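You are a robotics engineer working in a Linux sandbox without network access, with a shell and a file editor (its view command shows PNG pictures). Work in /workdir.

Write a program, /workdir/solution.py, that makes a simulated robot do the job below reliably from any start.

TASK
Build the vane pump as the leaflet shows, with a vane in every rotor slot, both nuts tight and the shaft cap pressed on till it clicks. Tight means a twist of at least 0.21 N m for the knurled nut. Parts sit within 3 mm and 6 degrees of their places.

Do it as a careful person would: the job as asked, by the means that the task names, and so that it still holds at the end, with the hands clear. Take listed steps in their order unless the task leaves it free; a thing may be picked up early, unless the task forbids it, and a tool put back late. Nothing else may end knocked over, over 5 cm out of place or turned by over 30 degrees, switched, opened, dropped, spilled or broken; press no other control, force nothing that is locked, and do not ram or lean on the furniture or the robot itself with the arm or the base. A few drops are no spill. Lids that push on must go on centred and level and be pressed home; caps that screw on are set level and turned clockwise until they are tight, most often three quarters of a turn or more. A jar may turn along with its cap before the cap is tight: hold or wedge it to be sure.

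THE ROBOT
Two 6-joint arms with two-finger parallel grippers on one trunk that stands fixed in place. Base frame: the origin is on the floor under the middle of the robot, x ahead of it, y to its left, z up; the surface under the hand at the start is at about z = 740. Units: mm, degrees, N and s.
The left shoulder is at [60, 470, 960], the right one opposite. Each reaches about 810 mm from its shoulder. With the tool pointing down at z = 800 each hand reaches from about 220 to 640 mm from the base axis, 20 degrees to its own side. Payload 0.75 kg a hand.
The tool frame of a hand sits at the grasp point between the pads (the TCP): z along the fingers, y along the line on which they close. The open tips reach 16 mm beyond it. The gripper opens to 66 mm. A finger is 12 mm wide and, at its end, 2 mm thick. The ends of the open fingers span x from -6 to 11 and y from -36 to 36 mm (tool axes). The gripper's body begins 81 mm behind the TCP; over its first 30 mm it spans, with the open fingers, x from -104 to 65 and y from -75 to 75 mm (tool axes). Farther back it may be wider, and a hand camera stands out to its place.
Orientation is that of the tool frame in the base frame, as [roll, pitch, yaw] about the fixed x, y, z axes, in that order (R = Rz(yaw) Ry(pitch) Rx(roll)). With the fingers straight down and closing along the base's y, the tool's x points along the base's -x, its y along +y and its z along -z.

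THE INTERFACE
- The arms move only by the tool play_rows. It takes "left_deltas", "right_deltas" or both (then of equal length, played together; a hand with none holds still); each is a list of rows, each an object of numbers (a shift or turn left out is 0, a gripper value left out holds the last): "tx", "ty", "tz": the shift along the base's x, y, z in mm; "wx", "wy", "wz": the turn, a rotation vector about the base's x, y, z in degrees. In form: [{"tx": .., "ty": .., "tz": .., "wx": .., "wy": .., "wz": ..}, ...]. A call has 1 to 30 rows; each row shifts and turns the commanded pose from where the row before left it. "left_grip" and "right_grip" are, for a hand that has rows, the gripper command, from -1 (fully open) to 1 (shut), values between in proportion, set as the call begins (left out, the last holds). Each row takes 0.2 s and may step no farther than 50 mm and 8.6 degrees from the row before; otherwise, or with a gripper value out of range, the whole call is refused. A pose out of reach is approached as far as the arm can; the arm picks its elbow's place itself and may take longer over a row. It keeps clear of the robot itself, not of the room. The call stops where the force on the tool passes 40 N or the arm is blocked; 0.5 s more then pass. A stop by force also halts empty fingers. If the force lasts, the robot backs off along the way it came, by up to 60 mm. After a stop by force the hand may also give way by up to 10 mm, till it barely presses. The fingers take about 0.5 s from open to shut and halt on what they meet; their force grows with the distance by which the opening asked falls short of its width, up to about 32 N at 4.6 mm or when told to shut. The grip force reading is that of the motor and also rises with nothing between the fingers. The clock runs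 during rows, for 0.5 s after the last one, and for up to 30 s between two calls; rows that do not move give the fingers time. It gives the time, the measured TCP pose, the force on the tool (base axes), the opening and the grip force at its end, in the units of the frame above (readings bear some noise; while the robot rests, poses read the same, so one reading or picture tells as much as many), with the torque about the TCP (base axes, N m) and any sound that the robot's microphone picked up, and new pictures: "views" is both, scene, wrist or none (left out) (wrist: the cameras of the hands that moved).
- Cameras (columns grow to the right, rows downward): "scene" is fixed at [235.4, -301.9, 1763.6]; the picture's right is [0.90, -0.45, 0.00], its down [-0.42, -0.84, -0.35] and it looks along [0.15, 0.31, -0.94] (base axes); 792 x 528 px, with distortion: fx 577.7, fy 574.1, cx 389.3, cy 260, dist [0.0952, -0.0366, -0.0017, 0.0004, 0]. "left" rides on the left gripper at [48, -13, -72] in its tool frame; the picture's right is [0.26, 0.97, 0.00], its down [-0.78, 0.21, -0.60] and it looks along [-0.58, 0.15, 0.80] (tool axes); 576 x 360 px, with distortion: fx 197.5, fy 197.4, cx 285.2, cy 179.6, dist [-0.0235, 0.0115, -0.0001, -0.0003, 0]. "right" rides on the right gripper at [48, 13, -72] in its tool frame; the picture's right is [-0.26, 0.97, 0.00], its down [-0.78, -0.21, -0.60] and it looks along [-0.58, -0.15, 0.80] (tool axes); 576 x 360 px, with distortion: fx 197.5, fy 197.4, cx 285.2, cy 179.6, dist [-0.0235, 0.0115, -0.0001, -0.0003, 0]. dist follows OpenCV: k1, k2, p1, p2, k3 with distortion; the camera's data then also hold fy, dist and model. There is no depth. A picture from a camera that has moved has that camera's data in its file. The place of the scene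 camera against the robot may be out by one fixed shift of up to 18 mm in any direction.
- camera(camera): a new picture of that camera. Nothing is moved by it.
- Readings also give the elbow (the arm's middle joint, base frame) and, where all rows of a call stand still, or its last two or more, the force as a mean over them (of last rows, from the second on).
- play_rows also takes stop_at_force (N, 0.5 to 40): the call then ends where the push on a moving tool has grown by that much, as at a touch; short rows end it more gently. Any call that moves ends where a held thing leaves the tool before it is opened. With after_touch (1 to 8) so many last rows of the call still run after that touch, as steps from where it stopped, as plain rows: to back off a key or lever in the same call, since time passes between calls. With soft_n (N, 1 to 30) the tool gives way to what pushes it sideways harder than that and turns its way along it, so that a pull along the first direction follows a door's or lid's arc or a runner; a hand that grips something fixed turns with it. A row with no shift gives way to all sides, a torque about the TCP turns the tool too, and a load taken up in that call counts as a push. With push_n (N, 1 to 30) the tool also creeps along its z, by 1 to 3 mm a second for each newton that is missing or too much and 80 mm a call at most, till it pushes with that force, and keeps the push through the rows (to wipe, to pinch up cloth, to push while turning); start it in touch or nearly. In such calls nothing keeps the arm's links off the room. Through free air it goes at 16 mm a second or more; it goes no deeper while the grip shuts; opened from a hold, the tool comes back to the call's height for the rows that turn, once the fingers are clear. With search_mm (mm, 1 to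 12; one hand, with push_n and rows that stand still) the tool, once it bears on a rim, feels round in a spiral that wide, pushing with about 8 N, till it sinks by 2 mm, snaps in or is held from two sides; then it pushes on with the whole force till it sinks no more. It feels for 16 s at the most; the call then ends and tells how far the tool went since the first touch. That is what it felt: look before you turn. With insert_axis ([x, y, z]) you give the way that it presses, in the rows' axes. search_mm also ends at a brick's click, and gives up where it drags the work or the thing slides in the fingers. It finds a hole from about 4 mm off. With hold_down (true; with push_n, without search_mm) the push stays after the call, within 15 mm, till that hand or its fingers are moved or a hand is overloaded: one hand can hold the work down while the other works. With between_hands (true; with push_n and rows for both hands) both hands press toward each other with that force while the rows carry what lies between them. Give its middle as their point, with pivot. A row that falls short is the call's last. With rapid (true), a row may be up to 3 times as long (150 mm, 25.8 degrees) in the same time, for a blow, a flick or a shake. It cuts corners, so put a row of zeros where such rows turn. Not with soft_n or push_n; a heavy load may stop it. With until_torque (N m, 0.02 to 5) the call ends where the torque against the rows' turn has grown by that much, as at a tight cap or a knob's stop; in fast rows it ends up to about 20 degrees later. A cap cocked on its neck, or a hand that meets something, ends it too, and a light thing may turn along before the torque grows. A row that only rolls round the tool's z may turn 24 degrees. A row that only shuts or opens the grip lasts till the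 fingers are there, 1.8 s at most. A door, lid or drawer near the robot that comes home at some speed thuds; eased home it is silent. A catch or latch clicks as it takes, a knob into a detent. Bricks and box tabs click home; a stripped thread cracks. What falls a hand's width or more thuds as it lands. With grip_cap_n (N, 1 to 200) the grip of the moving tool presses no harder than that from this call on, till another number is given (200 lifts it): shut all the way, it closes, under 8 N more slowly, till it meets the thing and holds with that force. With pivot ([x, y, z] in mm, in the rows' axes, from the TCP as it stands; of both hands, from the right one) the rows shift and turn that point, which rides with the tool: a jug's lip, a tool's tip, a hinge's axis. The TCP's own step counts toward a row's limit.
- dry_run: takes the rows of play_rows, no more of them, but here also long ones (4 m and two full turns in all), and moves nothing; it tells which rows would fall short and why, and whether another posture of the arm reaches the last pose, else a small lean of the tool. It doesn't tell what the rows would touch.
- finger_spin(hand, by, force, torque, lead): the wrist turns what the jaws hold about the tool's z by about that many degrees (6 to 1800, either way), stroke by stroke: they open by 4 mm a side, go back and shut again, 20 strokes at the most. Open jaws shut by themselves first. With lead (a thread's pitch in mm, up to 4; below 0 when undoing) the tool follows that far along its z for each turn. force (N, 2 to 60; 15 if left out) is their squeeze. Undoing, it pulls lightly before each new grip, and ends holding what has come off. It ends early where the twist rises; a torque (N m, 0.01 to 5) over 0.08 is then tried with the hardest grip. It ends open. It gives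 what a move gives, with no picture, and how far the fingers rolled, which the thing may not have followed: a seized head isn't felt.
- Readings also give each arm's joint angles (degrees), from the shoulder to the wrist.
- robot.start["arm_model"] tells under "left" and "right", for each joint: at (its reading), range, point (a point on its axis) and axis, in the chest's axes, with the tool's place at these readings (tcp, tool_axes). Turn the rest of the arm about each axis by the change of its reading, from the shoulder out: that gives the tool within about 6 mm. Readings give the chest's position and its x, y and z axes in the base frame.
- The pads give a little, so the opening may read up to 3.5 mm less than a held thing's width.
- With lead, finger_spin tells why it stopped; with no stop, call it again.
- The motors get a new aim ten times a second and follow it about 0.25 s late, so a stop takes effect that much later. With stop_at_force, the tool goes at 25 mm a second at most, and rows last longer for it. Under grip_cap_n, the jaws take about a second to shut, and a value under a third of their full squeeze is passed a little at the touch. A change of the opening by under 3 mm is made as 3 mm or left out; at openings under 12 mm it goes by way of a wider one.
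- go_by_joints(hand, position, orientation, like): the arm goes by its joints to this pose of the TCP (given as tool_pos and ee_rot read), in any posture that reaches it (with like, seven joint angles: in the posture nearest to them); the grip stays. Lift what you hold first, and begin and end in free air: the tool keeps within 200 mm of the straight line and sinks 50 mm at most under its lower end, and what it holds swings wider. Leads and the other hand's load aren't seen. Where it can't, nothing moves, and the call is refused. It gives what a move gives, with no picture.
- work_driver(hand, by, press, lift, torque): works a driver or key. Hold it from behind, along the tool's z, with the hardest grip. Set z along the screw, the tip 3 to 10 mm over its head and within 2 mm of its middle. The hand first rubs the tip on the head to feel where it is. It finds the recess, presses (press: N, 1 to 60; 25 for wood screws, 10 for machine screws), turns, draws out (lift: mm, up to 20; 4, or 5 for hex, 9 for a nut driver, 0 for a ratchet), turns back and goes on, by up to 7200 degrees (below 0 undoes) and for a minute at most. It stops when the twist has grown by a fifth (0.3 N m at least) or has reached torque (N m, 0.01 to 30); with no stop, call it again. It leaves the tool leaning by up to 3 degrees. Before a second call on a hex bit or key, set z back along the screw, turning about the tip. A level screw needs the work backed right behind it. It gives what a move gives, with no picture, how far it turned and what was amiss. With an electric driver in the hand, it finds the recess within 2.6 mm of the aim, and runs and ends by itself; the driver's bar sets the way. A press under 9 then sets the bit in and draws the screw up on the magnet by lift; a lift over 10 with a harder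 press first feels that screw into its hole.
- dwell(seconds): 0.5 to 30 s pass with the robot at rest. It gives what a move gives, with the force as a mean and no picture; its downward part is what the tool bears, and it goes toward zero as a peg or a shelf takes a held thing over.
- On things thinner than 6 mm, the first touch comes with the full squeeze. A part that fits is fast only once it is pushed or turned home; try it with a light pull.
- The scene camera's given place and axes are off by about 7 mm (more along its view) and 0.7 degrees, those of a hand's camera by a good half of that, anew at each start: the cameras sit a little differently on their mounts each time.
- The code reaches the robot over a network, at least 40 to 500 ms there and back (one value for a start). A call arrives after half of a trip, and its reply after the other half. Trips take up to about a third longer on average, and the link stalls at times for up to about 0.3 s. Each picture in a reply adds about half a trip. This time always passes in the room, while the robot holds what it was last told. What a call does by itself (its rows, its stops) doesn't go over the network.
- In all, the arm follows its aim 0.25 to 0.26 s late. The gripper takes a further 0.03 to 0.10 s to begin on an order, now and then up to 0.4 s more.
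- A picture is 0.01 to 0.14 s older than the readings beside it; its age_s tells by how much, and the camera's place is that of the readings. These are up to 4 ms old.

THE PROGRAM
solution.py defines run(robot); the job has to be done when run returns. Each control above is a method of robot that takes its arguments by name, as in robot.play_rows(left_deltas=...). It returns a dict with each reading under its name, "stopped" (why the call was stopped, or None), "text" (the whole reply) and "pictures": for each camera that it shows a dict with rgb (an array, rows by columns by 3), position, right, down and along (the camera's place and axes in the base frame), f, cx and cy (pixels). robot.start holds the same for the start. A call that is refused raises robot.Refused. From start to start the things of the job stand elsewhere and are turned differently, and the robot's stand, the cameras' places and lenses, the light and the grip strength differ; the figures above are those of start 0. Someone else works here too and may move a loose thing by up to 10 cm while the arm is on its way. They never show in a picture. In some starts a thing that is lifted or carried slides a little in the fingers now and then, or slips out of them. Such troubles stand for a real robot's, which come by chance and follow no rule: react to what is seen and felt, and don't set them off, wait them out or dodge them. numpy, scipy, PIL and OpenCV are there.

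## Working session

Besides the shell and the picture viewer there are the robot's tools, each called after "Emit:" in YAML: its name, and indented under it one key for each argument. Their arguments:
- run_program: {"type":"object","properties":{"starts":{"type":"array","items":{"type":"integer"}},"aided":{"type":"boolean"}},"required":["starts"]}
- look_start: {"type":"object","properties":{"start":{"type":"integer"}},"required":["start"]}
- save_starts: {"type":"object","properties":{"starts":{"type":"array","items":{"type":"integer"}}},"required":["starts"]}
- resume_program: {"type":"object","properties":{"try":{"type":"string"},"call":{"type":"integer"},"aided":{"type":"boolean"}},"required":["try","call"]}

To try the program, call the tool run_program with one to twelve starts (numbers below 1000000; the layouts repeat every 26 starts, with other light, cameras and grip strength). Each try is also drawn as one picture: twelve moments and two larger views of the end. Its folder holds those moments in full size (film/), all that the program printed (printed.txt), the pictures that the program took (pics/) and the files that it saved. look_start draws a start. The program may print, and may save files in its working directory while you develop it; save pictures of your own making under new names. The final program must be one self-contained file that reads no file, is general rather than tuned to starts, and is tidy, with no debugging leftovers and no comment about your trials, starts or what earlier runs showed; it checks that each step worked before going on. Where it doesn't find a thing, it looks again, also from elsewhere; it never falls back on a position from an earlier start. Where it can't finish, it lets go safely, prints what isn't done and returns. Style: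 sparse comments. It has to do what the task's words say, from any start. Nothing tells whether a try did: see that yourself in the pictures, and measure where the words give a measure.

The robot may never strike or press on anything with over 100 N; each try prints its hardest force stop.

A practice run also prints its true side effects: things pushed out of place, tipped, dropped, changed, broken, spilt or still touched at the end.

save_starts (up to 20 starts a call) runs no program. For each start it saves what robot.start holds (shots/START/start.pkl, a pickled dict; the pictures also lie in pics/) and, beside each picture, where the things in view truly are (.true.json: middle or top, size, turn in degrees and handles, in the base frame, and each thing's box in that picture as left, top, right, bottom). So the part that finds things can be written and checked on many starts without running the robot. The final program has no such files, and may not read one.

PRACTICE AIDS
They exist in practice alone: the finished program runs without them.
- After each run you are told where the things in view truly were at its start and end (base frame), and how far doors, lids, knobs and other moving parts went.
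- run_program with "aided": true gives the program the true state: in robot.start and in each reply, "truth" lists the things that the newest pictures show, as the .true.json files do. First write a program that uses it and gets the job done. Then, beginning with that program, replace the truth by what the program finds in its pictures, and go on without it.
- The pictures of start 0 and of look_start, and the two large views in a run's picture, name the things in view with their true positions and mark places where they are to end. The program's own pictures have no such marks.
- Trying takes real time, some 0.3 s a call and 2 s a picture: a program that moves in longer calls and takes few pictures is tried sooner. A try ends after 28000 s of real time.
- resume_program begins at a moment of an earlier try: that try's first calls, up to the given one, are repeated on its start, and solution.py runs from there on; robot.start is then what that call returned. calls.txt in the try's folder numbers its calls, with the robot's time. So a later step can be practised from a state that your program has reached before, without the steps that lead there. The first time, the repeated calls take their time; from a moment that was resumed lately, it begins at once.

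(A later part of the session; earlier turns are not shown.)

```bash
cd /workdir && cat src/i_cell.py src/g_arm.py
```

```text
# ---------------------------------------------------------------- the robot in its room

TABLE_AREA, LEAFLET_AREA = (225, 790, -600, 640), (560, 900, -350, 350)
LEANS = {**dict.fromkeys(PLATES, (9, 9)), **dict.fromkeys((NUT, CAP, ROTOR), (2, 3))}
FIRM, TUMBLED = (0.3, 0.15), (4, 10)
LEVELS = (0, 10, 15, 18, 26)
FINGER_TONES = (62, 110)
IN_PLACE = (0.2, 0.2, 0.05, 0.3, 0.3, 0.5)


def area_round(point, reach):
    return max(point[0] - reach, TABLE_AREA[0]), point[0] + reach, point[1] - reach, point[1] + reach


class Cell:
    def __init__(self, robot):
        self.robot, self.world = robot, World()
        self.arms = {name: Arm(self, name) for name in SIDES}
        self.clicked = False
        self.take(robot.start)
        self.base, self.tray, self.board, self.leaflet, self.ring, self.cover, self.cap, *self.nuts = (
            Thing(self.world, kind) for kind in (BASE, TRAY, BOARD, LEAFLET, RING, COVER, CAP, NUT, NUT))
        *self.pins, self.shaft, self.rotor = (Thing(self.world, kind) for kind, _ in TRAY_PLACES[:4])
        self.vanes = [Thing(self.world, VANE) for _ in range(6)]
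        self.bronze, self.steel = (Thing(self.world, kind) for kind, _ in BOARD_PLACES)
        self.views, self.gains = {}, {name: exposure(picture) for name, picture in robot.start['pictures'].items()}

    def take(self, reply):
        for arm in self.arms.values():
            arm.take(reply)
        heard = ' '.join(line for line in reply.get('text', '').split('\n') if line.startswith('heard'))
        self.clicked |= 'snap' in heard or 'click' in heard
        return reply

    def other(self, arm):
        return self.arms['left' if arm.name == 'right' else 'right']

    def room(self, *without):
        without += tuple(arm.load for arm in self.arms.values())
        return STAND + Body([(t.kind.shape, t.pose()) for t in self.world.known() if t not in without])

    def snap(self, *arms):
        reply = self.take(self.robot.play_rows(views='wrist', **{arm.name + '_deltas': [{}] for arm in arms}))
        return {arm: reply['pictures'].get(arm.name) or self.robot.camera(camera=arm.name)['pictures'][arm.name]
                for arm in arms}

    def look(self, arms, *focus, jolt=1.0):
        """Takes pictures with the hands' cameras and fits the things in focus, the loads and what lies near."""
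        for t in self.world.things:
            t.score = t.size = 0.0
        loads = [arm.load for arm in self.arms.values() if arm.load]
        for load in loads:
            load.doubt(pinch_doubt(load.M, 0.2 * jolt, 0.6 * jolt))
        for arm, picture in self.snap(*arms).items():
            self.views[arm] = View(picture, self.gains[arm.name])
        for arm in arms:
            self.fit_view(arm, [t.root() for t in focus], loads)

    def fit_view(self, arm, focus, loads):
        view, camera = self.views[arm], arm.hand.camera
        rays = {t: camera.pose()[:3, 3] - t.middle() for t in self.world.known()
                if t.root() is t and t is not self.leaflet and t not in focus + loads}
        near = [t for t, ray in rays.items() if norm(ray) < min(180 + t.kind.radius, 2.2 * ray[2])]
        for lead in sorted(dict.fromkeys(focus + loads), key=lambda t: t.parent is not arm.hand):
            if lead in loads:
                wideners = [lambda: lead.doubt(pinch_doubt(lead.M, 3, 7, lead.parent.opening))]
            else:
                wideners = [arm.hand.loosen] + [arm.hand.unlearn] * (lead is self.base)
            least = 0.4 if lead not in loads else 0.36 if lead.size < 10 else 0.45
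            self.world.observe(view, camera, self.world.group(lead), least, *wideners)
        for lead in near:
            self.world.observe(view, camera, self.world.group(lead), 0.62)

    def go(self, arm, goal):
        """Takes a hand to goal by a clear way, if there is one."""
        other = arm_body(self.other(arm))
        free = hand_body(max(arm.hand.opening, arm.asked), arm.load).clearance(goal[None], other)[0] > 2
        if free and arm.burden(arm.hand.joints()) > HEAVY + 10 and (corners := tuck(arm, self.room() + other)):
            arm.follow(joint_path(corners))
        corners = find_way(arm, goal, self.room() + other) if free else None
        if corners is None:
            return False
        if arm.follow(joint_path(corners))['stopped']:
            raise Trouble(f'the {arm.name} hand was stopped on its way')
        if norm(delta(arm.pose(), goal)[:3]) > 4:
            arm.settle(arm.aim)
        return norm(delta(arm.pose(), goal)[:3]) < 30

    def go_home(self, arm):
        return self.go(arm, home_pose(arm.name))

    def get_to(self, arm, goal):
        """Takes a hand to goal, sending the other one home if it is in the way."""
        if self.go(arm, goal):
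            return True
        other = self.other(arm)
        return (self.go_home(other) or self.go_home(arm) and self.go_home(other)) and self.go(arm, goal)

    def travel(self, arm, goal):
        if not self.get_to(arm, goal):
            raise Trouble(f'the {arm.name} hand finds no clear way')

    def make_room(self, arm, poses):
        other = self.other(arm)
        if hand_body(OPEN, arm.load).clearance(np.array(poses), arm_body(other)).min() < 2:
            self.go_home(other)

    def calibrate(self, arm):
        """Fits a hand's camera to its fingers at two openings, against another background if need be."""
        done = 0
        for pose in (home_pose(arm.name), moved(home_pose(arm.name), (60, 0, -40, 0, 15, 0))):
            arm.jump(pose)
            for opening in (OPEN, 22, 44, 56, 32):
                if done < 2:
                    arm.grip(opening, 4)
                    view = View(self.snap(arm)[arm], self.gains[arm.name], FINGER_TONES)
                    done += self.world.calibrate(view, arm.hand)
            arm.grip(OPEN)
            if done:
                return
        raise Trouble(f'the {arm.name} camera does not show its fingers')

    def ground(self, points):
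        """The height of what lies uppermost at points of the table."""
        heights = TABLE + np.arange(125)
        columns = (points * (1, 1, 0))[:, None] + np.outer(heights, UP)
        inside = np.any([s.distance(columns) < 0.1 for s in self.room().solids if s.radius > 32], 0)
        return np.where(inside, heights, TABLE).max(-1)

    def sightings(self, view, camera, thing, area, lean, anyhow=False):
        """Where a view may show a thing that stands on the table, or that lies anyhow on anything."""
        kind, thing.known = thing.kind, False
        twins = [t.middle() for t in self.world.known() if t.kind is kind]

        def likely(pose):
            middle = xf(pose, kind.middle)
            if any(norm((middle - twin)[:2]) < kind.high[0] + 6 for twin in twins):
                return False
            x, y, _ = xf(inv(self.leaflet.pose()), middle)
            if kind.holds and self.leaflet.known and abs(y) < 212 and x > (-25 if kind.colour == 'metal' else 0):
                return False
            if len(levels) == 1:
                return True
            under = self.ground(xf(pose, kind.spots)) - xf(pose, kind.shape.skin)[:, 2].min()
            return under.min() < 4 and under.max() > -4

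        levels = [BODY_TOP if kind is BASE else TABLE + 7 if kind in PLATES else TABLE]
        if anyhow and (kind in SMALL or kind in PLATES and thing.fell):
            levels = [*(TABLE + np.array(LEVELS)), *self.ground(self.base.pose()[None, :3, 3])]
        rests = [flat(z=z) @ rest for z in levels for rest in (kind.rests if thing.fell else kind.rests[:1])]
        return self.world.find(view, camera, kind, rests, area, lean, likely)

    def seek(self, view, camera, thing, area=TABLE_AREA, least=0.5, anyhow=False):
        """Looks for a thing in a view, and enters it."""
        kind, lean = thing.kind, LEANS.get(thing.kind, FIRM)
        found = self.sightings(view, camera, thing, area, lean, anyhow)
        if not found or found[0][0] < least:
            return False
        score, pose, level = found[0]
        if kind in (BASE, BOARD, TRAY) and yaw_of(pose) > 0:
            pose, level = pose @ flat(yaw=180), level @ flat(yaw=180)
        self.world.enter(view, camera, thing, (score, pose, level), lean)
        contents = {TRAY: zip(self.pins + [self.shaft, self.rotor] + self.vanes, TRAY_PLACES),
                    BOARD: zip((self.bronze, self.steel), BOARD_PLACES)}
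        for part, (_, M) in contents.get(kind, ()):
            if not part.seen:
                part.put(thing, M, IN_PLACE)
        return True

    def inspect(self, arm, target, distance, apart=None):
        """Brings a hand's camera to look down on target, from another side than apart; False if it has no such view."""
        views, room = viewpoints(arm.name, target, (distance, distance + 40), (50, 65, 80), (14,)), self.room()
        q, eyes = inverse(arm.name, views), views[:, :3, 3] + views[:, :3, :3] @ CAMERA[arm.name][:3, 3]
        cost = strain(q) + np.nan_to_num(np.abs(q - arm.hand.joints())).max(1) / 100 + 0.6 * views[:, 2, 2]
        if apart is not None:
            alike = (eyes - target) @ (apart - target) / norm(eyes - target, axis=1) / norm(apart - target)
            cost += 8 * np.maximum(alike - 0.6, 0)
        order = np.argsort(cost)[:min((cost < np.inf).sum(), 50)]
        if len(order):
            screens = [s for s in room.solids if s.distance(target) > 0]
            marks = target + np.array(grid((-7, 0, 7), (-7, 0, 7), [1]))
            cost[order] += 2 * crowding(hand_body(OPEN, arm.load).clearance(views[order], room), 20, FAR)
            cost[order] += [3 * hidden(screens, eyes[i], marks).mean() for i in order]
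        return any(cost[i] < np.inf and self.get_to(arm, views[i]) for i in sorted(order, key=lambda i: cost[i])[:3])

    def nearest(self, point):
        return self.arms['left' if point[1] > 0 else 'right']

    def look_at(self, point, distance, *focus, apart=None):
        """Looks down on a point with the nearer hand that can, and returns that hand."""
        distance += 0 if self.base.known and self.tray.known else 70
        for arm in self.nearest(point), self.other(self.nearest(point)):
            if not arm.load and self.inspect(arm, point, distance, apart):
                self.look([arm], *focus)
                return arm
        return None

    def looks_round(self, point, distance, *focus):
        """Looks at a point from one side and then from another; yields the hand that has looked."""
        eye = None
        for _ in range(2):
            if arm := self.look_at(point, distance, *focus, apart=eye):
                eye = arm.hand.camera.pose()[:3, 3]
                yield arm

    def seek_near(self, arm, thing, point, reach, least):
        return self.seek(self.views[arm], arm.hand.camera, thing, area_round(point, reach), least, True)

    def identify(self, arm, thing):
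        """Whether a loose plate is the one it is taken for; if the latest picture has another, that is entered."""
        alike = [t for t in (self.ring, self.steel, self.cover) if t.root() is not self.base]
        if thing not in alike or thing.parent:
            return True
        camera, pose = arm.hand.camera, thing.pose()
        shots = [(self.views[arm], inv(camera.pose()), self.world.solids_but(camera, BOARD, RING, STEEL, COVER))]
        fits = {t: fit_shots(t.kind, pose @ flat(z=thing.kind.spots[0, 2] - t.kind.spots[0, 2]), shots) for t in alike}
        other = max(alike, key=lambda t: fits[t][1])
        log('   identify', *['%s %.2f' % (nm(t), fits[t][1]) for t in alike])
        if fits[other][1] < max(fits[thing][1] + 0.1, 0.65):
            return True
        if not other.known or norm(other.middle() - thing.middle()) > 25:
            other.put(None, fits[other][2], np.zeros(6))
            other.unsettle(3, 5, 5, 3)
        thing.known = thing.seen = False
        return False

    def borne_out(self, thing):
        """Looks at a thing from near, and forgets it if it is neither there nor close by."""
        point = thing.middle()
        thing.unsettle(3, 0, 0, 0)
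        arm = self.look_at(point, 150, thing)
        thing.known = bool(arm) and (thing.score > 0.48 or self.seek_near(arm, thing, point, 70, 0.58))
        return thing.known and self.identify(arm, thing)

    def overviews(self):
        """Pictures from the scene camera, with the arms parked so that each shows what the ones before hid."""
        eye, points = self.world.scene.pose()[:3, 3], np.array(grid(range(260, 700, 30), range(-500, 530, 30), [TABLE]))
        for _ in range(3):
            if len(points):
                for name, arm in self.arms.items():
                    self.go(arm, min(parks(name), key=lambda pose: shadow(name, pose, eye, points).sum()))
                points = points[np.any([shadow(name, arm.pose(), eye, points) for name, arm in self.arms.items()], 0)]
                yield View(self.robot.camera(camera='scene')['pictures']['scene'], self.gains['scene'])

    def pinpoint(self, thing, point):
        """Looks at a point from two sides, and enters a fallen thing in the pose that both pictures bear out best."""
        kind, shots, guesses, room = thing.kind, [], [], self.room()
        for way, arm in zip((1, -1), self.looks_round(point, 140)):
            view, camera = self.views[arm], arm.hand.camera
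            shots.append((view, inv(camera.pose()), self.world.solids_but(camera, BOARD)))
            found = self.sightings(view, camera, thing, area_round(point, 45), TUMBLED, True)
            guesses += [(pose, way) for _, pose, _ in found[:7]]
        body = Body([(kind.shape, np.eye(4))])
        fits = [fit_shots(kind, pose, shots[::way]) for pose, way in guesses]
        log('   fits', *['%.0f/%.2f/t%.0f/%.0f' % (f[0], f[1], tilt_of(f[2]), body.clearance(f[2][None], room)[0]) for f in sorted(fits, key=lambda f: -f[0])[:5]])
        sunk = -12 if kind in PLATES else -5
        fits = [f for f in fits if f[1] > 0.5 and sunk < body.clearance(f[2][None], room)[0] < 7]
        if not fits:
            return False
        pose = max(fits, key=lambda f: f[0])[2]
        self.enter_fallen(thing, face_up(kind, pose, shots) if kind in PLATES else pose)
        self.world.observe(view, camera, [thing], 0.45)
        return True

    def enter_fallen(self, thing, pose):
        """Enters a thing at a pose, level on its ground if it is nearly so; of like ends the handier is its top."""
        kind, point = thing.kind, xf(pose, thing.kind.middle)
        if kind in (PIN, VANE, ROTOR) and pose[:3, 2] @ (shoulder(self.nearest(point).name) - point + 1000 * UP) < 0:
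            pose = pose @ frame(kind.height * UP, ry(180))
        if kind.period != 180 and abs(pose[2, 2]) < 0.7:
            pose = pose @ flat(yaw=heading(-pose[2, :2]))
        level = kind.level(pose, self.ground(xf(pose, kind.spots)).max())
        rests = norm(kind.attitude(level) - kind.attitude(pose)) < 0.15 and norm(xf(level, kind.middle) - point) < 4.5
        thing.put(None, level if rests else pose, np.zeros(6))
        thing.unsettle(*((3, 0.5, 0.7, 3) if rests else (3, 2, 3, 3)))

    def follow_up(self, view, camera, thing, area, least, tried):
        """Looks for a thing in a view and then from near; tried lists the places that proved wrong."""
        if not thing.fell or not thing.kind.holds:
            return self.seek(view, camera, thing, area, least, True) and self.borne_out(thing)
        most = len(tried) + 3
        for score, pose, _ in self.sightings(view, camera, thing, area, TUMBLED, True):
            point = xf(pose, thing.kind.middle)
            if score > least - 0.13 and len(tried) < most and all(norm(point - p) > 22 for p in tried):
                tried.append(point)
                log('   try', S(point, 0), '%.2f' % score)
                if self.pinpoint(thing, point):
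                    return True
        return False

    def seek_about(self, thing, point, distance, tried, apart=None):
        arm = self.look_at(point, distance, apart=apart)
        return arm and self.follow_up(self.views[arm], arm.hand.camera, thing, area_round(point, 160), 0.45, tried)

    def locate(self, thing):
        """Finds a thing anew: round about where it was, then from the scene camera, then all over the table."""
        holder, last, tried = thing.parent, [thing.middle()] if thing.seen else [], []
        if thing.known and holder in (self.tray, self.board):
            self.look_at(last[0], 220, holder)
            if holder.score < 0.4:
                self.locate(holder)
                self.look_at(thing.middle(), 180, thing)
            if thing.score > 0.48:
                return
        thing.known = False
        for point in last:
            point, camera = point * (1, 1, 0) + UP * (TABLE + 20), self.nearest(point).hand.camera
            if (self.seek_about(thing, point, 200, tried)
                    or self.seek_about(thing, point, 250, tried, camera.pose()[:3, 3])):
                return
        if any(self.follow_up(view, self.world.scene, thing, TABLE_AREA, 0.4, tried) for view in self.overviews()):
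            return
        thing.fell = True
        places = np.array(grid((350, 560), range(-450, 500, 225), [TABLE + 10]))
        for point in sorted(places, key=lambda p: norm(p - last[0]) if last else 0):
            if self.seek_about(thing, point, 210, tried):
                return
        raise Lost(f'the {thing.kind.name} is nowhere to be seen')

    def survey(self):
        self.world.scene.put(None, View(self.robot.start['pictures']['scene']).pose, (16, 16, 20, 0.7, 0.7, 0.7))
        for arm in self.arms.values():
            self.calibrate(arm)
        things = (self.leaflet, self.tray, self.base, self.board, self.cover, self.ring, self.cap, *self.nuts)
        for view in self.overviews():
            for thing in things:
                if not thing.known:
                    area = LEAFLET_AREA if thing is self.leaflet else TABLE_AREA
                    self.seek(view, self.world.scene, thing, area, 0.55 if thing.kind in LEANS else 0.4)
            if all(thing.known for thing in things):
                break
        for thing in (self.board, self.base, self.tray):
            if thing.known:
                self.look_at(thing.middle(), 230, thing)
            if not thing.known or thing.score < 0.4:
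                self.locate(thing)
        arm = self.other(self.nearest(self.base.middle()))
        if self.inspect(arm, self.base.middle(), 200):
            self.look([arm], self.base)


# ---------------------------------------------------------------- moving a soft arm

ROW_KEYS = ('tx', 'ty', 'tz', 'wx', 'wy', 'wz')
JOINT_PACE = np.array([3.6, 3.6, 4.5, 7.5, 6.5, 7.5])
GIVE = np.array([0.0, 0.22, 0.25, 2.0, 1.0, 0.0])


class Trouble(Exception):
    """A step did not work out."""


class Lost(Trouble):
    """A thing cannot be found."""


class Arm:
    """Aims each joint beyond its goal by its droop and its friction band, both learnt as it moves."""

    def __init__(self, cell, name):
        self.cell, self.name, self.hand = cell, name, cell.world.hands[name]
        self.command = self.aim = None
        self.load, self.hold, self.weight, self.asked, self.phase = None, None, 0.0, OPEN, 0.0
        self.lag = np.array([[0, -1.1, -0.43, 0, 0, 0], [0.08, 0.92, 0.45, 0.2, 0.2, 0.2], [0, 3.6, 0, 0, 0, 0]]).T
        spreads = [(0.03, 0.03, 0), (0.3, 0.12, 1), (0.2, 0.1, 0)] + [(0.06, 0.06, 0)] * 3
        self.lag_cov = np.array([np.diag(spread) ** 2 for spread in spreads])

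    def pose(self):
        return self.hand.pose()

    def take(self, reply):
        R = Rotation.from_euler('xyz', reply[self.name + '_ee_rot'], degrees=True).as_matrix()
        self.reading = frame(reply[self.name + '_tool_pos'], R)
        q = inverse(self.name, self.reading)
        if np.isnan(q).any():
            q = np.array(reply[self.name + '_joint angles'], float)[[0, 1, 3, 4, 5, 6]]
        self.hand.read(q, reply[self.name + '_opening'])
        if self.aim is None:
            self.command, self.aim = self.reading, q

    def jump(self, goal):
        """Goes to a pose by the robot's own planner, which also makes the commanded pose known."""
        q = inverse(self.name, goal)
        euler = Rotation.from_matrix(goal[:3, :3]).as_euler('xyz', degrees=True)
        reply = self.cell.take(self.cell.robot.go_by_joints(
            hand=self.name, position=goal[:3, 3].tolist(), orientation=euler.tolist(),
            like=np.insert(q, 2, 0).tolist()))
        self.command, self.aim = (self.reading, self.hand.q) if reply['stopped'] else (goal, q)

    def settle(self, *aims):
        """Makes the commanded pose known again; a stop, or a row that falls short, leaves it elsewhere than asked."""
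        for aim in (*aims, self.hand.q + self.droop(self.hand.q), self.hand.q):
            try:
                return self.jump(forward(self.name, aim))
            except self.cell.robot.Refused:
                self.command, self.aim = self.reading, self.hand.q

    def stretch(self, q):
        return jacobian(self.name, q, xf(forward(self.name, q), (0, 0, -150)))[2, 1] / DEG / 1000 + 0.49

    def droop(self, q, push=0.0):
        """Aim minus angle at which the joints rest while the tool presses down with push."""
        levers = jacobian(self.name, q, xf(forward(self.name, q), PINCH))[2] / DEG / 1000
        return self.lag[:, 0] + self.lag[:, 2] * self.stretch(q) + GIVE * levers * (0.6 * self.weight - push)

    def burden(self, q):
        return burden(self.name, forward(self.name, q), self.weight)

    def paced(self, path):
        """The path with more steps where the shoulder bears much."""
        out, at = [], self.hand.joints()
        for q in path:
            up, down = (np.interp(self.burden(q), (890, 915, HEAVY - 1, HEAVY), paces)
                        for paces in ((5, 1, 0.6, 0.2), (9, 9, 9, 0.7)))
            n = int(max((at[1] - q[1]) / up, (q[1] - at[1]) / down)) + 1
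            out += [at + (q - at) * (k + 1) / n for k in range(n)]
            at = q
        return np.array(out)

    def play(self, aims, **options):
        rows, at = [], self.command
        for aim in aims:
            goal = forward(self.name, aim)
            d = delta(at, goal)
            n = int(max(norm(d[:3]) / 49, norm(d[3:]) / 8.5)) + 1
            rows += [dict(zip(ROW_KEYS, (d / n).tolist()))] * n
            at = goal
        for i in range(0, len(rows), 30):
            reply = self.cell.take(self.cell.robot.play_rows(**{self.name + '_deltas': rows[i:i + 30]}, **options))
            if reply['stopped'] or 'out of reach' in reply['text']:
                self.settle()
                return reply
        self.command, self.aim = at, aims[-1]
        return reply

    def follow(self, path, free=True, push=0.0, wait=0, **options):
        """Moves through true joint angles after wait rows; a move that meets nothing (free) teaches the lag."""
        start, band = self.hand.q, self.lag[:, 1]
        rest = start + self.droop(start, push)
        at, aim, way, run, aims = start, np.clip(self.aim, rest - band, rest + band), np.zeros(6), np.zeros(6), []
        for q in self.paced(path) - self.hand.error():
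            moves = np.abs(q - at) > 0.03
            run = np.where(moves, np.abs(q - at) + run * (np.sign(q - at) == way), run)
            way = np.where(moves, np.sign(q - at), way)
            if not aims and np.abs(rest + way * band - aim)[moves].max(initial=0) > 0.3:
                aims.append(np.where(moves, rest + 0.8 * way * band, aim))
            aim, at = np.where(moves, q + self.droop(q, push) + way * band, aim), np.where(moves, q, at)
            aims.append(aim)
        reply = self.play([np.clip(self.aim, rest - band, rest + band)] * wait + aims, **options)
        miss = at - self.hand.q
        self.lag_cov[1:3, 0, 0] += 0.0004 + (0.002 * norm((at - start)[:3])) ** 2
        way[1] *= way[1] > 0 or self.burden(at) < HEAVY
        if free and not reply['stopped'] and np.abs(miss).max() < 1.3:
            for j in np.flatnonzero((run * way ** 2 > 0.8) | ((self.hand.q - start) * way > 0.25)):
                H, P = np.array([1, way[j], self.stretch(at)]), self.lag_cov[j]
                gain = P @ H / (H @ P @ H + (0.12, 0.13, 0.22, 0.22, 0.22, 0.25)[j] ** 2)
                self.lag[j] += gain * miss[j]
                P -= np.outer(gain, H @ P)
            self.lag[:, 1] = self.lag[:, 1].clip(0, (0.5, 1.8, 0.9, 0.6, 0.6, 0.6))
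        return reply

    def straight(self, goal, step=20.0):
        """Joint angles along the straight way to goal, or None where the arm can't follow it."""
        start = self.pose()
        d = delta(start, goal)
        n = int(max(norm(d[:3]) / step, norm(d[3:]) / 5)) + 1
        poses = np.array([moved(start, d * k / n) for k in range(n + 1)])
        path = inverse(self.name, poses)
        for k in np.flatnonzero(burden(self.name, poses[1:], self.weight) > STALL):
            if path[k + 1, 1] < path[k, 1]:
                path[k + 1] = by_elbow(self.name, poses[k + 1], path[k, 1])
        with np.errstate(invalid='ignore'):
            fine = (path[1:] > LOWEST - (0, 0, 9, 3, 4, 3)).all() and (path[1:] < HIGHEST + 2).all()
        return path[1:] if fine and np.abs(np.diff(path, axis=0)).max() < 40 else None

    def line(self, goal, step=20.0, free=True, **options):
        path = self.straight(goal, step)
        if path is None:
            raise Trouble(f'the {self.name} hand cannot reach where it has to go')
        return self.follow(path, free, **options)

    def trim(self, goal, point=PINCH, across=0.6, height=1.5, tries=3, free=True):
        """Brings a point of the tool to where goal has it, with the lighter joints as far as they will do."""
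        for _ in range(tries):
            pose, q = self.pose(), self.hand.joints()
            d = np.r_[xf(goal, point) - xf(pose, point), delta(pose, goal)[3:]]
            if norm(d[:2]) < across and abs(d[2]) < height and norm(d[3:]) < 1.5:
                return
            J = jacobian(self.name, q, xf(pose, point))
            weights = np.array([8, 8, 4 * across / height, 1, 1, 1])
            stalled = self.burden(q) > STALL and inverse(self.name, goal)[1] < q[1]
            for joints in ([3, 4, 5], [2, 3, 4, 5], [0, 2, 3, 4, 5]):
                dq = np.zeros(6)
                A = J[:, joints] * weights[:, None]
                dq[joints] = np.linalg.solve(A.T @ A + np.eye(len(joints)) * 0.3, A.T @ (d * weights))
                left = d - J @ dq
                if (norm(left[:2]) < 0.5 * across and abs(left[2]) < 0.8 * height and norm(left[3:]) < 1.3
                        or stalled and 0 in joints):
                    self.follow([q + dq], free)
                    break
            else:
                self.line(goal, 6, free)

    def sway(self, start, goal, point, radius, twist=0.0, pace=0.7, push=0.0):
        """Creeps from start to goal while the light joints take a point of the tool round in small circles."""
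        d = delta(start, goal)
        n = int(np.clip(norm(d[:3]) / pace, 5, 20))
        path = inverse(self.name, np.array([moved(start, d * min(k / n, 1)) for k in range(1, n + 2)]))
        if np.isnan(path).any():
            raise Trouble(f'the {self.name} hand cannot reach where it has to go')
        light, weights = [0, 3, 4, 5], np.array([1, 1, 0.1, 0.5, 0.5, 1.5])
        J = jacobian(self.name, path[0], xf(start, point))[:, light] * weights[:, None]
        self.phase += 2.4
        for k, a in enumerate(self.phase + 1.25 * np.arange(n)):
            want = np.array([radius * np.cos(a), radius * np.sin(a), 0, 0, 0, twist * np.sin(0.6 * a)]) * weights
            path[k, light] += np.linalg.solve(J.T @ J + 0.05 * np.eye(4), J.T @ want)
        return self.follow(path, False, push)

    def relax(self):
        """Sets each aim where its joint neither pushes nor pulls."""
        return self.play([self.hand.q + self.droop(self.hand.q)])

    def fingers(self, opening):
        """The option that sends the fingers to an opening as a move begins."""
        self.asked = opening
        return {self.name + '_grip': float(np.clip(1 - opening / 33, -1, 1))}

    def grip(self, opening, rows=3):
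        self.play([self.aim] * rows, **self.fingers(opening))
        return self.hand.opening

    def spans(self, width):
        return -3.8 < self.hand.opening - width < 2.5

    def take_up(self, thing, hold):
        """Notes that the shut fingers have squared the thing up and carry it."""
        M = inv(self.pose()) @ thing.pose()
        y = M[1, :3]
        if hold.curved:
            face = np.r_[y[:2] / norm(y[:2]), 0]
        else:
            face = np.eye(3)[np.argmax(np.abs(y))] * np.sign(y[np.argmax(np.abs(y))])
        M = frame(PINCH, turn(np.cross(M[:3, :3] @ face, (0, 1, 0)) / DEG)) @ frame(-PINCH) @ M
        M[1, 3] -= xf(M, (hold.x * np.sign(xf(inv(M), PINCH)[0]) * hold.suits(UPRIGHT), 0, 0))[1]
        thing.put(self.hand, M, pinch_doubt(M, 1.0, 2.5))
        self.load, self.hold, self.weight = thing, hold, thing.kind.weight
        self.lag_cov[1:3, 0, 0] += (0.06 * self.weight) ** 2

    def drop(self):
        self.lag_cov[1:3, 0, 0] += (0.06 * self.weight) ** 2
        self.load, self.weight = None, 0.0


def pinch_doubt(M, slide, pivot, width=OPEN):
    """Covariance of a thing, at M in the tool, that may slide and pivot between the pads; a thin one stays square."""
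    A, rock = adjoint(inv(M) @ frame(PINCH)), 0.35 * min(width / 25, 1)
    return A @ np.diag([slide, 0.85 * rock * slide, slide, rock * pivot, pivot, rock * pivot]) ** 2 @ A.T
```

```bash
cd /workdir && cat src/k_build.py src/e_kin.py; cat /tmp/w/ed.py; cat my/build.sh
```

```text
# ---------------------------------------------------------------- the pump, step by step

STROKES = range(-150, -20, 20)
NUT_SEAT, CAP_SEAT, PITCH, SLIP = 51.0, 62.0, 1.25, 840


class Builder(Fitter):
    def __init__(self, robot):
        super().__init__(robot)
        self.mishaps = (Trouble, robot.Refused, ArithmeticError, ValueError)
        self.slots, self.slipped, self.rolled = None, collections.Counter(), collections.Counter()
        self.seats = {thing: Seat(self.base, flat(*at), entries, end) for thing, at, entries, end in (
            (self.pins[0], (*DOWELS[0], -12), (12,), 3),
            (self.pins[1], (*DOWELS[1], -12), (12,), 3),
            (self.bronze, (0, 0, 0), (61, 44), 0),
            (self.shaft, (0, 0, -22), (30, 17, 13), 4),
            (self.rotor, (0, 0, 8), (64, 22), 0),
            (self.ring, (0, 0, 8), (53, 36, 22), 0),
            (self.steel, (0, 0, 30), (42, 31, 14), 0),
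            (self.cover, (0, 0, 38), (34, 23, 6), 0),
            (self.nuts[0], (*STUDS[0], STUD_TOP - 2), (2,), -1),
            (self.nuts[1], (*STUDS[1], STUD_TOP - 2), (2,), -1),
            (self.cap, (0, 0, CAP_SEAT), (10,), 4))}

    def clear_away(self, thing):
        """Moves a loose part that would be out of reach behind the built-up pump."""
        stack = Body([(Shape().block(48, 29, 15, 0, 70), self.base.pose())])
        if thing.known and min(self.pick_costs(arm, thing, thing.pose(), hold, stack).min() + hold.price
                               for arm in self.arms.values() for hold in thing.kind.holds if hold.suits(UPRIGHT)) > 3:
            self.lay_handy(thing, self.seats[thing], self.places(thing, self.seats[thing]), True)

    def fit_part(self, thing):
        self.fit(thing, self.seats[thing])

    def fit_pin(self, pin):
        """A pin that no hand can take to the far hole changes hands in the near one."""
        if pin is self.pins[0] and pin.parent is self.tray and self.plan(pin, self.seats[pin]).cost > EASY:
            self.fit(pin, self.seats[self.pins[1]])
        self.fit_part(pin)

    def stroke(self, thing, axis, grips, angles, arms=None):
        """The easiest turn of a thing by the first of angles that suits: cost, arm, first grip, angle.

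        grips are tool poses on the axis, by azimuth and tilt."""
        width, best = thing.kind.holds[0].width, (np.inf, None, None, 0)
        for arm in arms or self.arms.values():
            cost = pose_costs(arm.name, axis @ grips, 35 * UP, 0, self.room(thing), width + 14, width)
            cost += grips[..., 2, 0].clip(0)
            roll = inverse(arm.name, axis @ grips)[..., [3, 5]]
            for k, angle in enumerate(angles):
                steps = [int(np.sign(angle)) * n for n in range(int(abs(angle) / 10 + 0.9) + 1)]
                total = np.max([np.roll(cost, -n, 0) for n in steps], 0) + 0.15 * k
                jumps = np.abs(np.diff([np.roll(roll, -n, 0) for n in steps], axis=0))
                jumps = np.nan_to_num(jumps).max((0, -1), initial=0)
                total += np.where(jumps < 45, (jumps / 45) ** 2, np.inf)
                i = np.unravel_index(total.argmin(), total.shape)
                best = min(best, (total[i], arm, grips[i], angle), key=lambda b: b[0])
        return best

    def wind(self, arm, axis, start, angle, free=False, step=8.0, **options):
        """Takes the tool from the pose start round a vertical axis."""
        n = int(abs(angle) / step) + 1
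        turns = np.array([flat(yaw=angle * k / n) for k in range(1, n + 1)])
        path = inverse(arm.name, axis @ turns @ inv(axis) @ start)
        if np.isnan(path).any():
            raise Trouble(f'the {arm.name} hand cannot make the turn')
        return arm.follow(path, free, **options)

    def take_hold(self, axis, grip, angle, arm, width):
        """Brings the open fingers round a thing that is to be turned, and returns the hands that watch."""
        self.travel(arm, raised(axis.pose() @ grip, 26))
        poses = [axis.pose() @ flat(yaw=angle * k) @ grip for k in (0.5, 0, 1)]
        eyes = self.watch(arm, xf(axis.pose() @ grip, PINCH), poses)
        self.look([arm], self.base)
        arm.line(axis.pose() @ grip, 7, wait=2, **arm.fingers(width + 14))
        self.look([arm], self.base)
        arm.trim(axis.pose() @ grip, across=1.3, height=2)
        return eyes

    def rotor_yaw(self):
        return wrap(yaw_of(self.rotor.M), 60)

    def turn_rotor(self, yaw):
        """Turns the rotor, by the top of its shaft, to a yaw within the play that both have."""
        axis, width, way = Seat(self.base, flat()), SHAFT.holds[0].width, np.sign(yaw - self.rotor_yaw())
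        _, arm, grip, angle = self.stroke(self.shaft, axis.pose(), pinches(SWEEP, 60), [20 * way])
        if not arm:
            raise Trouble('no hand can turn the shaft')
        eyes = self.take_hold(axis, grip, angle, arm, width)
        arm.grip(0, 4)
        for _ in range(5 * arm.spans(width)):
            self.wind(arm, axis.pose(), arm.pose(), np.clip(yaw - self.rotor_yaw() + 2 * way, -7, 7))
            self.rotor.doubt((0.1, 0.1, 0, 0, 0, 4))
            self.look(eyes, self.base)
            log('   rotor %.1f' % self.rotor_yaw(), '%.2f' % self.rotor.score, true_of('slotted rotor', self.rotor.middle()))
            if (yaw - self.rotor_yaw()) * way < 1.5:
                self.wind(arm, axis.pose(), arm.pose(), -2.5 * way)
                break
        self.release(arm, width + 12)
        arm.line(raised(arm.pose(), 30), 8)

    def slot(self, k, yaw=0.0):
        """The seat of a vane, which may enter leaning so that the fingers miss the shaft and the studs."""
        R = rz(60 * k + yaw)
        roomy = abs(wrap(yaw_of(self.rotor.M) + 60 * k, 180)) < 30
        ways = [(abs(side) / 15 + out / 35 + abs(spin) / 15 + 0.3 * (end > 13), R @ (side, out, spin), end)
                for side, out, spin in grid((0, 6, -6), (0, 7, 14, 21)[:3 + roomy], (0, 4, -4))
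                for end in (13, 17.5) if end > 13 or not side and out < 8 * roomy + 1]
        return Seat(self.rotor, frame(R @ (16.6 if roomy else 16.1, 0, 0), R), (22,), 13, R @ (0.25, 0, 0), ways=ways)

    def share_slots(self):
        """Gives each vane the slot that it is most easily taken to."""
        costs = np.zeros((6, 6))
        for k in range(6):
            places = self.places(self.vanes[0], self.slot(k))
            costs[:, k] = [min(self.plan(vane, self.slot(k), places).cost, 4) for vane in self.vanes]
        log(costs.round(1))
        self.slots = dict(zip(self.vanes, linear_sum_assignment(costs)[1]))

    def handiest_yaw(self, vane):
        """The rotor's yaw at which the vane's slot is easiest to get at; None if the present one will do."""
        @functools.cache
        def cost(yaw):
            seat = self.slot(self.slots[vane], 0 if yaw is None else yaw - self.rotor_yaw())
            least = min(costs.min() + hold.price for (_, hold), costs in self.places(vane, seat).items())
            return least + 0.6 * (yaw is not None)

        return min((None, 0, 7, -7), key=cost) if cost(None) > 2 else None

    def fit_vane(self, vane):
        if not self.slots:
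            self.share_slots()
        yaw = self.handiest_yaw(vane)
        if yaw is not None:
            self.turn_rotor(yaw)
        self.fit(vane, self.slot(self.slots[vane]))

    def square_rotor(self, rotor):
        for _ in range(2):
            rotor.doubt((0.1, 0.1, 0, 0, 0, 2))
            self.look_at(rotor.middle(), 120, self.base)
            log('   rotor %.1f' % self.rotor_yaw(), true_of('slotted rotor', self.rotor.middle()))
            if abs(self.rotor_yaw()) < 3.5:
                return
            self.turn_rotor(0)

    def start_nut(self, nut):
        """Sets a nut on the tip of its stud and gives it the first turn."""
        arm, seat = self.fetch(nut, self.seats[nut])
        grips = np.array([[flat(yaw=a) @ inv(nut.M)] for a in SWEEP])
        _, _, grip, angle = self.stroke(nut, seat.pose(), grips, STROKES, [arm])
        if angle:
            seat = seat.turned(grip @ nut.M)
        eyes = self.line_up(arm, seat, [seat.pose() @ flat(yaw=angle * k) @ inv(nut.M) for k in (0.5, 1)])
        self.lower(seat, eyes)
        self.wind(arm, seat.pose(), self.above(arm, seat, 0), angle, push=2)
        self.let_go(seat, eyes)

    def tighten(self, nut):
        """Runs a nut down its stud, stroke by stroke, until it is so tight that the fingers keep slipping on it."""
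        axis, hold, firm = Seat(self.base, flat(*nut.M[:2, 3])), NUT.holds[0], -60 / (1 + self.rolled[nut])
        _, arm, grip, widest = self.stroke(nut, axis.pose(NUT_SEAT), pinches(SWEEP, hold.height + 0.5),
                                           [firm] if self.rolled[nut] else STROKES)
        if not arm:
            raise Trouble('no hand can turn the nut')
        log('stroke', arm.name, widest)
        eyes = self.take_hold(axis, raised(grip, nut.M[2, 3]), widest, arm, hold.width)
        easy, lead = [0.5] * 3, np.zeros(3)
        for k in range(int(3500 / -widest + SLIP / -firm) + 8):
            snug, pivot = self.slipped[nut] > 0 or nut.M[2, 3] < NUT_SEAT + 1, shifted(axis.pose(), lead)
            angle = max(widest, firm) if snug else widest
            reply = self.wind(arm, pivot, raised(pivot, nut.M[2, 3]) @ grip, angle,
                              push=2.0 * (nut.M[2, 3] > STUD_TOP - 3), wait=3, **arm.fingers(0))
            if not arm.spans(hold.width):
                self.rolled[nut] += snug
                raise Trouble('the fingers have rolled off the nut')
            # On a tight nut the wrist bears more twist and trails its aim.
            short = delta(axis.pose() @ flat(yaw=angle) @ grip, arm.pose())[5]
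            effort = short / 1.6 + reply[arm.name + '_moment'][2] / 0.2
            nut.M[2, 3] = max(nut.M[2, 3] + PITCH * angle / 360, NUT_SEAT)
            if nut.M[2, 3] > NUT_SEAT + 1.5:
                easy.append(effort)
            elif nut.M[2, 3] == NUT_SEAT or effort > np.median(easy) + 0.8:
                self.slipped[nut] -= angle
            log('   NUT', k, 'z %.1f' % nut.M[2, 3], 'o %.1f' % arm.hand.opening, 'short %.1f' % short, 'effort %.1f' % effort, self.slipped[nut], S(lead), S(reply[arm.name + '_force'], 0), true_of('knurled nut', nut.middle()))
            if self.slipped[nut] >= SLIP:
                break
            self.wind(arm, pivot, raised(pivot, nut.M[2, 3]) @ flat(yaw=angle) @ grip, -angle, wait=3,
                      **arm.fingers(hold.width + 14))
            miss = xf(arm.pose(), PINCH) - xf(axis.pose(nut.M[2, 3]) @ grip, PINCH)
            lead = np.clip(lead - 0.5 * miss, -5, 5)
            if k % 4 == 1:
                self.gauge(nut, eyes)
        self.release(arm, hold.width + 14)
        arm.line(raised(arm.pose(), 40), 8)
        self.gauge(nut, eyes)
        if self.slipped[nut] < SLIP or nut.score < 0.35:
            raise Trouble('the nut is not tight')

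    def gauge(self, nut, eyes):
        """Sees how far down its stud a nut is."""
        nut.doubt((0.1, 0.1, 0.9, 0.2, 0.2, 0))
        self.look(eyes, self.base)
        log('      seen %.1f' % nut.M[2, 3], '%.2f' % nut.score, true_of('knurled nut', nut.middle()))
        if nut.M[2, 3] > NUT_SEAT + 2:
            self.slipped[nut] = 0

    def fit_nut(self, nut):
        if nut.parent is not self.base or nut in self.begun:
            self.start_nut(nut)
        self.tighten(nut)

    def fit_cap(self, cap):
        """Sets the cap on the shaft and presses it down till it clicks."""
        if self.clicked and cap.parent is self.base and self.seats[cap].holds(cap):
            return
        arm, seat = self.fetch(cap, self.seats[cap])
        eyes = self.line_up(arm, seat)
        self.clicked = False
        self.lower(seat, eyes)
        for push in (5, 9, 13, 17, 22, 27):
            if not self.clicked:
                self.see_load(eyes, self.base, jolt=3)
                log('   CAP', push, S(seat.offset(cap)))
                arm.line(self.above(arm, seat, 0), 2, free=False, push=push)
        self.let_go(seat, eyes)
        if not self.clicked:
            raise Trouble('the cap has not clicked')

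    def steps(self):
        """The leaflet's steps: what each is called, what does it, and its part."""
        def fitting(*things):
            return [(f'fitting the {thing.kind.name}', self.fit_part, thing) for thing in things]

        return ([(f'fitting dowel pin {k + 1}', self.fit_pin, pin) for k, pin in enumerate(self.pins)]
                + fitting(self.bronze, self.shaft, self.rotor, self.ring)
                + [(f'fitting vane {k + 1}', self.fit_vane, vane) for k, vane in enumerate(self.vanes)]
                + [('squaring the rotor', self.square_rotor, self.rotor)]
                + fitting(self.steel, self.cover)
                + [(f'tightening nut {k + 1}', self.fit_nut, nut) for k, nut in enumerate(self.nuts)]
                + [('pressing the cap on', self.fit_cap, self.cap)])

    def do(self, name, step, thing):
        for attempt in range(6):
            try:
                if attempt:
                    self.recover(thing)
                return step(thing)
            except Lost:
                raise
            except self.mishaps as trouble:
                log(traceback.format_exc()[-1500:]) if not isinstance(trouble, Trouble) else None
                print(f'{name}: {trouble}')
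        raise Trouble(f'{name}: given up')

    def prepare(self):
        self.survey()
        for thing in (*self.nuts, self.cap, self.cover):
            self.do(f'moving the {thing.kind.name}', self.clear_away, thing)

    def withdraw(self):
        for arm in self.arms.values():
            try:
                self.free_hand(arm)
                self.go_home(arm)
            except self.mishaps as trouble:
                print(trouble)


def run(robot):
    builder = Builder(robot)
    steps = builder.steps()
    try:
        builder.prepare()
        while steps:
            builder.do(*steps[0])
            steps.pop(0)
    except builder.mishaps as trouble:
        print(trouble)
    builder.withdraw()
    print('Not done: ' + ', '.join(name for name, _, _ in steps) if steps else 'The pump is built.')
# ---------------------------------------------------------------- the arms' kinematics

SIDES = {'left': 1, 'right': -1}
LOWEST = np.array([-120, -70, 25, -170, 12, -170.0])
HIGHEST = np.array([120, 68.5, 170, 170, 122, 170.0])
CRANK, BONE, WRIST = 59.55, 300.0, 199.8
FLANGE = ry(90)
HEAVY, STALL = 940.0, 980.0


def shoulder(hand):
    return np.array([60, 470.0 * SIDES[hand], 960])


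def chain(hand, q):
    """The tool's pose, and each joint's axis and a point on it."""
    s = -SIDES[hand]
    R1 = rz(s * q[0]) @ ry(q[1])
    R3 = R1 @ ry(q[2] - 90)
    R4 = R3 @ rx(s * q[3])
    R6 = R4 @ ry(q[4]) @ rx(s * q[5])
    top = shoulder(hand)
    elbow = top + R1 @ (CRANK, 0, BONE)
    wrist = elbow + R3[:, 0] * BONE
    axes = np.array([s * UP, R1[:, 1], R1[:, 1], s * R3[:, 0], R4[:, 1], s * R6[:, 0]])
    return frame(wrist + R6[:, 0] * WRIST, R6 @ FLANGE), axes, np.array([top, top, elbow, wrist, wrist, wrist])


def forward(hand, q):
    return chain(hand, q)[0]


def jacobian(hand, q, point):
    """Shift of a point that rides with the tool, and the tool's turn, per degree of each joint."""
    _, axes, points = chain(hand, q)
    return np.vstack([np.cross(axes, point - points).T * DEG, axes.T])


def inverse(hand, M):
    """Joint angles for one tool pose or a stack of them, with the wrist bent down; NaN out of reach."""
    s = -SIDES[hand]
    w = M[..., :3, 3] - M[..., :3, 2] * WRIST - shoulder(hand)
    d, upper, crank = norm(w, axis=-1), np.hypot(CRANK, BONE), np.arctan2(CRANK, BONE)
    with np.errstate(invalid='ignore'):
        q2 = np.pi + crank - np.arccos((upper ** 2 + BONE ** 2 - d * d) / (2 * BONE * upper))
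        q1 = (np.arctan2(np.hypot(w[..., 0], w[..., 1]), w[..., 2]) - crank
              - np.arccos((upper ** 2 + d * d - BONE ** 2) / (2 * upper * d)))
    q0, pitch = np.arctan2(w[..., 1], w[..., 0]), q1 + q2 - np.pi / 2
    x = np.stack([np.cos(q0) * np.cos(pitch), np.sin(q0) * np.cos(pitch), -np.sin(pitch)], -1)
    y = np.stack([-np.sin(q0), np.cos(q0), 0 * q0], -1)
    W = np.stack([x, y, np.cross(x, y)], -2) @ M[..., :3, :3] @ FLANGE.T
    return np.stack([s * q0, q1, q2, s * np.arctan2(W[..., 1, 0], -W[..., 2, 0]),
                     np.arccos(np.clip(W[..., 0, 0], -1, 1)), s * np.arctan2(W[..., 0, 1], W[..., 0, 2])], -1) / DEG


def burden(hand, M, weight):
    """The shoulder's load, as a lever, at tool poses M. Past HEAVY it lifts only slowly, past STALL not at all."""
    along = M[..., :2, 2]
    wrist = M[..., :2, 3] - WRIST * along - shoulder(hand)[:2]
    r = norm(wrist, axis=-1)
    return r + (0.28 + 0.105 * weight) * (r + WRIST * (along * wrist).sum(-1) / r)


def by_elbow(hand, M, lean):
    """Joint angles with the shoulder at lean that give the tool pose M but for a shift outward."""
    w = M[:3, 3] - M[:3, 2] * WRIST - shoulder(hand)
    x, _, z = ry(lean) @ (CRANK, 0, BONE)
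    r = x + np.sqrt(max(BONE ** 2 - (w[2] - z) ** 2, 0))
    return inverse(hand, shifted(M, np.r_[w[:2], 0] * (r / norm(w[:2]) - 1)))


def strain(q):
    """0 for an easy posture, rising toward the joints' ends, full stretch and a straight wrist; inf beyond."""
    with np.errstate(invalid='ignore'):
        room = np.minimum(q - LOWEST, HIGHEST - q)
        cost = (np.maximum(1 - room / (10, 8, 25, 25, 18, 15), 0) ** 2).sum(-1)
        return np.where((room >= 0).all(-1), cost, np.inf)


import os;os.chdir('/workdir')
def sub(p,a,b,n=1):
    p='src/'+[f for f in os.listdir('src') if f.startswith(p+'_')][0] if len(p)==1 else p
    s=open(p).read();assert s.count(a)>=1,(p,a);open(p,'w').write(s.replace(a,b,n))
def between(p,a,b,new):
    p='src/'+[f for f in os.listdir('src') if f.startswith(p+'_')][0] if len(p)==1 else p
    s=open(p).read();i=s.index(a);j=s.index(b,i) if b else len(s);open(p,'w').write(s[:i]+new+s[j:])
#!/bin/bash
# build.sh [experiment file]: dev build with hooks; no argument: the clean program
cd /workdir
if [ -z "$1" ]; then cat src/*.py | grep -v '^ *log(' > solution.py; else cat src/*.py my/hooks.py "$1" > solution.py; fi
python -c "import ast;ast.parse(open('/workdir/solution.py').read())"
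```

```bash
cd /workdir && cat my/hooks.py; cat my/x4.py; cat my/lg.sh; ls runs/046_start226 | head -20
```

```text
# dev instrumentation, appended after the sources
exec(open('/workdir/my/tools.py').read())
import traceback,copy
LOG=open('log.txt','w',buffering=1)
def S(v,n=1): return '['+' '.join(('%.*f'%(n,x)).replace('-0.0','0').replace('.0','') if n==1 else '%.*f'%(n,x) for x in v)+']'
def log(*a): print('%6.1f'%NOW[0],*a,file=LOG)
NOW=[0.];CALLS=[0];LOOKS=[0];TRUTH=[None];MOVES=[];T0=time.process_time()
class Spy:
    def __init__(s,robot): s._r=robot;s.start=robot.start;s.Refused=robot.Refused
    def __getattr__(s,name):
        f=getattr(s._r,name)
        def call(**k):
            r=f(**k);CALLS[0]+=1;NOW[0]=r.get('time',NOW[0])
            if r.get('truth'): TRUTH[0]=r['truth']
            if r.get('stopped'): log('STOPPED',name,r['stopped'])
            for l in r.get('text','').split('\n'):
                if l.strip() and not l.startswith(('time:','left_','right_','chest ','truth','picture')) and 'allow a turn' not in l: log('TEXT',l[:260])
            return r
        return call
_follow=Arm.follow
def follow(s,path,free=True,push=0.0,**o):
    o['push']=push
    q0=s.hand.q.copy();a0=s.aim.copy();err=s.hand.error().copy();lag=s.lag.copy();r=_follow(s,path,free,**o)
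    goal=forward(s.name,np.array(path[-1]));d=delta(goal,forward(s.name,s.hand.q+err))
    MOVES.append((s.name,free,s.weight,q0,a0,np.array(path)-err,s.aim.copy(),s.hand.q.copy(),lag,r['stopped']))
    log(' mv',s.name[0],len(path),('' if free else 'c')+(' p%g'%o['push'] if o.get('push') else ''),S(goal[:3,3],0),'miss',S(d[:3]),'%.1f'%norm(d[3:]),'Fz %.0f'%r[s.name+'_force'][2])
    return r
Arm.follow=follow
_grip=Arm.grip
def grip(s,w,*a,**k):
    p=s.pose();r=_grip(s,w,*a,**k);log(' grip',s.name[0],w,'->',r,S(delta(p,s.pose())[:3]));return r
Arm.grip=grip
_snap=Cell.snap
def snap(c,*arms):
    r=_snap(c,*arms);c._pics=r;return r
Cell.snap=snap
def nm(t): return t.kind.name.split()[-1 if t.kind in (PIN,BASE,RING) else 0][:6]
def draw(c,arm,name,text=''):
    v=c.views[arm];w=c.world;cam=arm.hand.camera
    S=w.sights(v,cam,[t for t in w.known() if t is not c.leaflet])
    im=overlay(v,[si.project(w.relative(cam,t)[0])[0] for t,si in S.items()],size=1152,centre=v.size/2,half=288,dot=3,gamma=.75)[216:936]
    cv2.putText(im,name+' '+text,(4,20),0,.7,(0,0,0),4);cv2.putText(im,name+' '+text,(4,20),0,.7,(255,255,255),1)
    os.makedirs('ov',exist_ok=True);cv2.imwrite(f'ov/{name}.jpg',im[:,:,::-1],[1,88])
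def state(c):
    r,v,p=c.robot,c.views,getattr(c,'_pics',None);c.robot,c.views,c._pics=None,{},None
    try: return dumps(c)
    finally: c.robot,c.views,c._pics=r,v,p
import io
class _P(pickle.Pickler):
    def persistent_id(s,o):
        if isinstance(o,Kind): return 'K'+o.name
        if isinstance(o,Hold): return [('H',k.name,k.holds.index(o)) for k in globals().values() if isinstance(k,Kind) and o in k.holds][0]
        if isinstance(o,type) and o.__name__ in globals() and globals()[o.__name__] is o and o.__name__ not in ('Rotation',): return 'C'+o.__name__
    def reducer_override(s,o):
        if type(o).__name__ in globals() and globals()[type(o).__name__] is type(o) and not isinstance(o,(type,Kind)) and hasattr(o,'__dict__'): return (object.__new__,(type(o),),o.__dict__)
        return NotImplemented
class _U(pickle.Unpickler):
    def persistent_load(s,i):
        if i[0]=='H': return s.persistent_load('K'+i[1]).holds[i[2]]
        return globals()[i[1:]] if i[0]=='C' else [k for k in globals().values() if isinstance(k,Kind) and k.name==i[1:]][0]
def dumps(o):
    f=io.BytesIO();_P(f).dump(o);return f.getvalue()
def loads(b): return _U(io.BytesIO(b)).load()
_fit=Cell.fit_view
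def fit_view(c,arm,*a,**k):
    if not getattr(c,'_fresh',0): return _fit(c,arm,*a,**k)
    p=arm.pose();r=_fit(c,arm,*a,**k)
    c._note.append(f'{arm.name[0]}{S(delta(p,arm.pose())[:3])}');return r
Cell.fit_view=fit_view
_look=Cell.look
def look(c,arms,*focus,**k):
    LOOKS[0]+=1;n=LOOKS[0];c._note=[];c._fresh=0;st=state(c);c._fresh=1;t0=time.process_time()
    seen=_look(c,arms,*focus,**k);c._fresh=0
    os.makedirs('st',exist_ok=True)
    pickle.dump((st,{a.name:({**p,'rgb':cv2.imencode('.png',p['rgb'])[1]},a.hand.q,a.hand.opening) for a,p in c._pics.items()},TRUTH[0],[c.world.things.index(t) for t in focus]),open(f'st/{n:03d}.pkl','wb'))
    show=list(dict.fromkeys([t.root() for t in focus]+list(focus)+[a.load for a in c.arms.values() if a.load]))
    log('look',n,' '.join(c._note),' '.join('%s:%.2f/%d'%(nm(t),t.score,t.size) for t in show),*['held %s t%.1f inB %s'%(S(a.load.M[:3,3]),tilt_of(a.load.pose()),S(local_delta(c.base.pose(),a.load.pose())[[0,1,2,5]])) for a in c.arms.values() if a.load])
    for a in arms: draw(c,a,f'{n:03d}{a.name[0]}')
    return seen
Cell.look=look
def mark(c,name):
    os.makedirs('ck',exist_ok=True);pickle.dump((state(c),CALLS[0],LOOKS[0]),open(f'ck/{name}.pkl','wb'));log('=== checkpoint',name,'call',CALLS[0],'cpu %.0f'%(time.process_time()-T0))
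    pickle.dump(MOVES,open('moves.pkl','wb'))
def restore(path,robot):
    st,CALLS[0],LOOKS[0]=pickle.load(open(path,'rb'));c=loads(st);c.robot=robot;return c
def true_of(name,near):
    name={'vane':'pump vane','rotor':'slotted rotor','shaft':'pump shaft','nut':'knurled nut','cap':'shaft cap','cover':'pump cover','bronze plate':'bronze wear plate','steel plate':'steel port plate'}.get(name,name)
    T=[t for t in TRUTH[0] or [] if t['name']==name]
    if not T: return '-'
    t=min(T,key=lambda t:norm(np.array(t['centre'])-near));return 'TRUE %s yaw %d tilt %d'%(S(t['centre'],0),t['yaw'],t['tilt'])
START=int(os.getcwd().split('start')[-1]) if 'start' in os.getcwd() else -1

def print(*a,**k):
    import builtins
    if START<0 or 'file' in k: return builtins.print(*a,**k)
    log('PRINT',*a)
def todo(c,names=None,first=0):
    for i,(name,step,thing) in enumerate(c.steps()):
        if i>=first and (names is None or i in names):
            try: c.do(name,step,thing)
            except Exception:
                log('FAILED',name,traceback.format_exc());mark(c,'s%02d'%i);return
            mark(c,'s%02d'%i)
PLAN={}
def run(robot):
    c=Builder(Spy(robot))
    try:
        c.prepare();mark(c,'survey');todo(c,PLAN.get(START));c.withdraw()
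    except Exception: log(traceback.format_exc())
    mark(c,'end')
#!/bin/bash
# lg.sh rundir t0 t1 [grep -v pattern]
awk -v a=$2 -v b=$3 '$1+0>=a && $1+0<=b' /workdir/runs/$1/log.txt | grep -v "${4:-^$}" | cut -c1-${W:-150} | sed 's/  */ /g'
calls.txt
ck
film
film.png
log.txt
moves.pkl
ov
pics
printed.txt
solution.py
st
```

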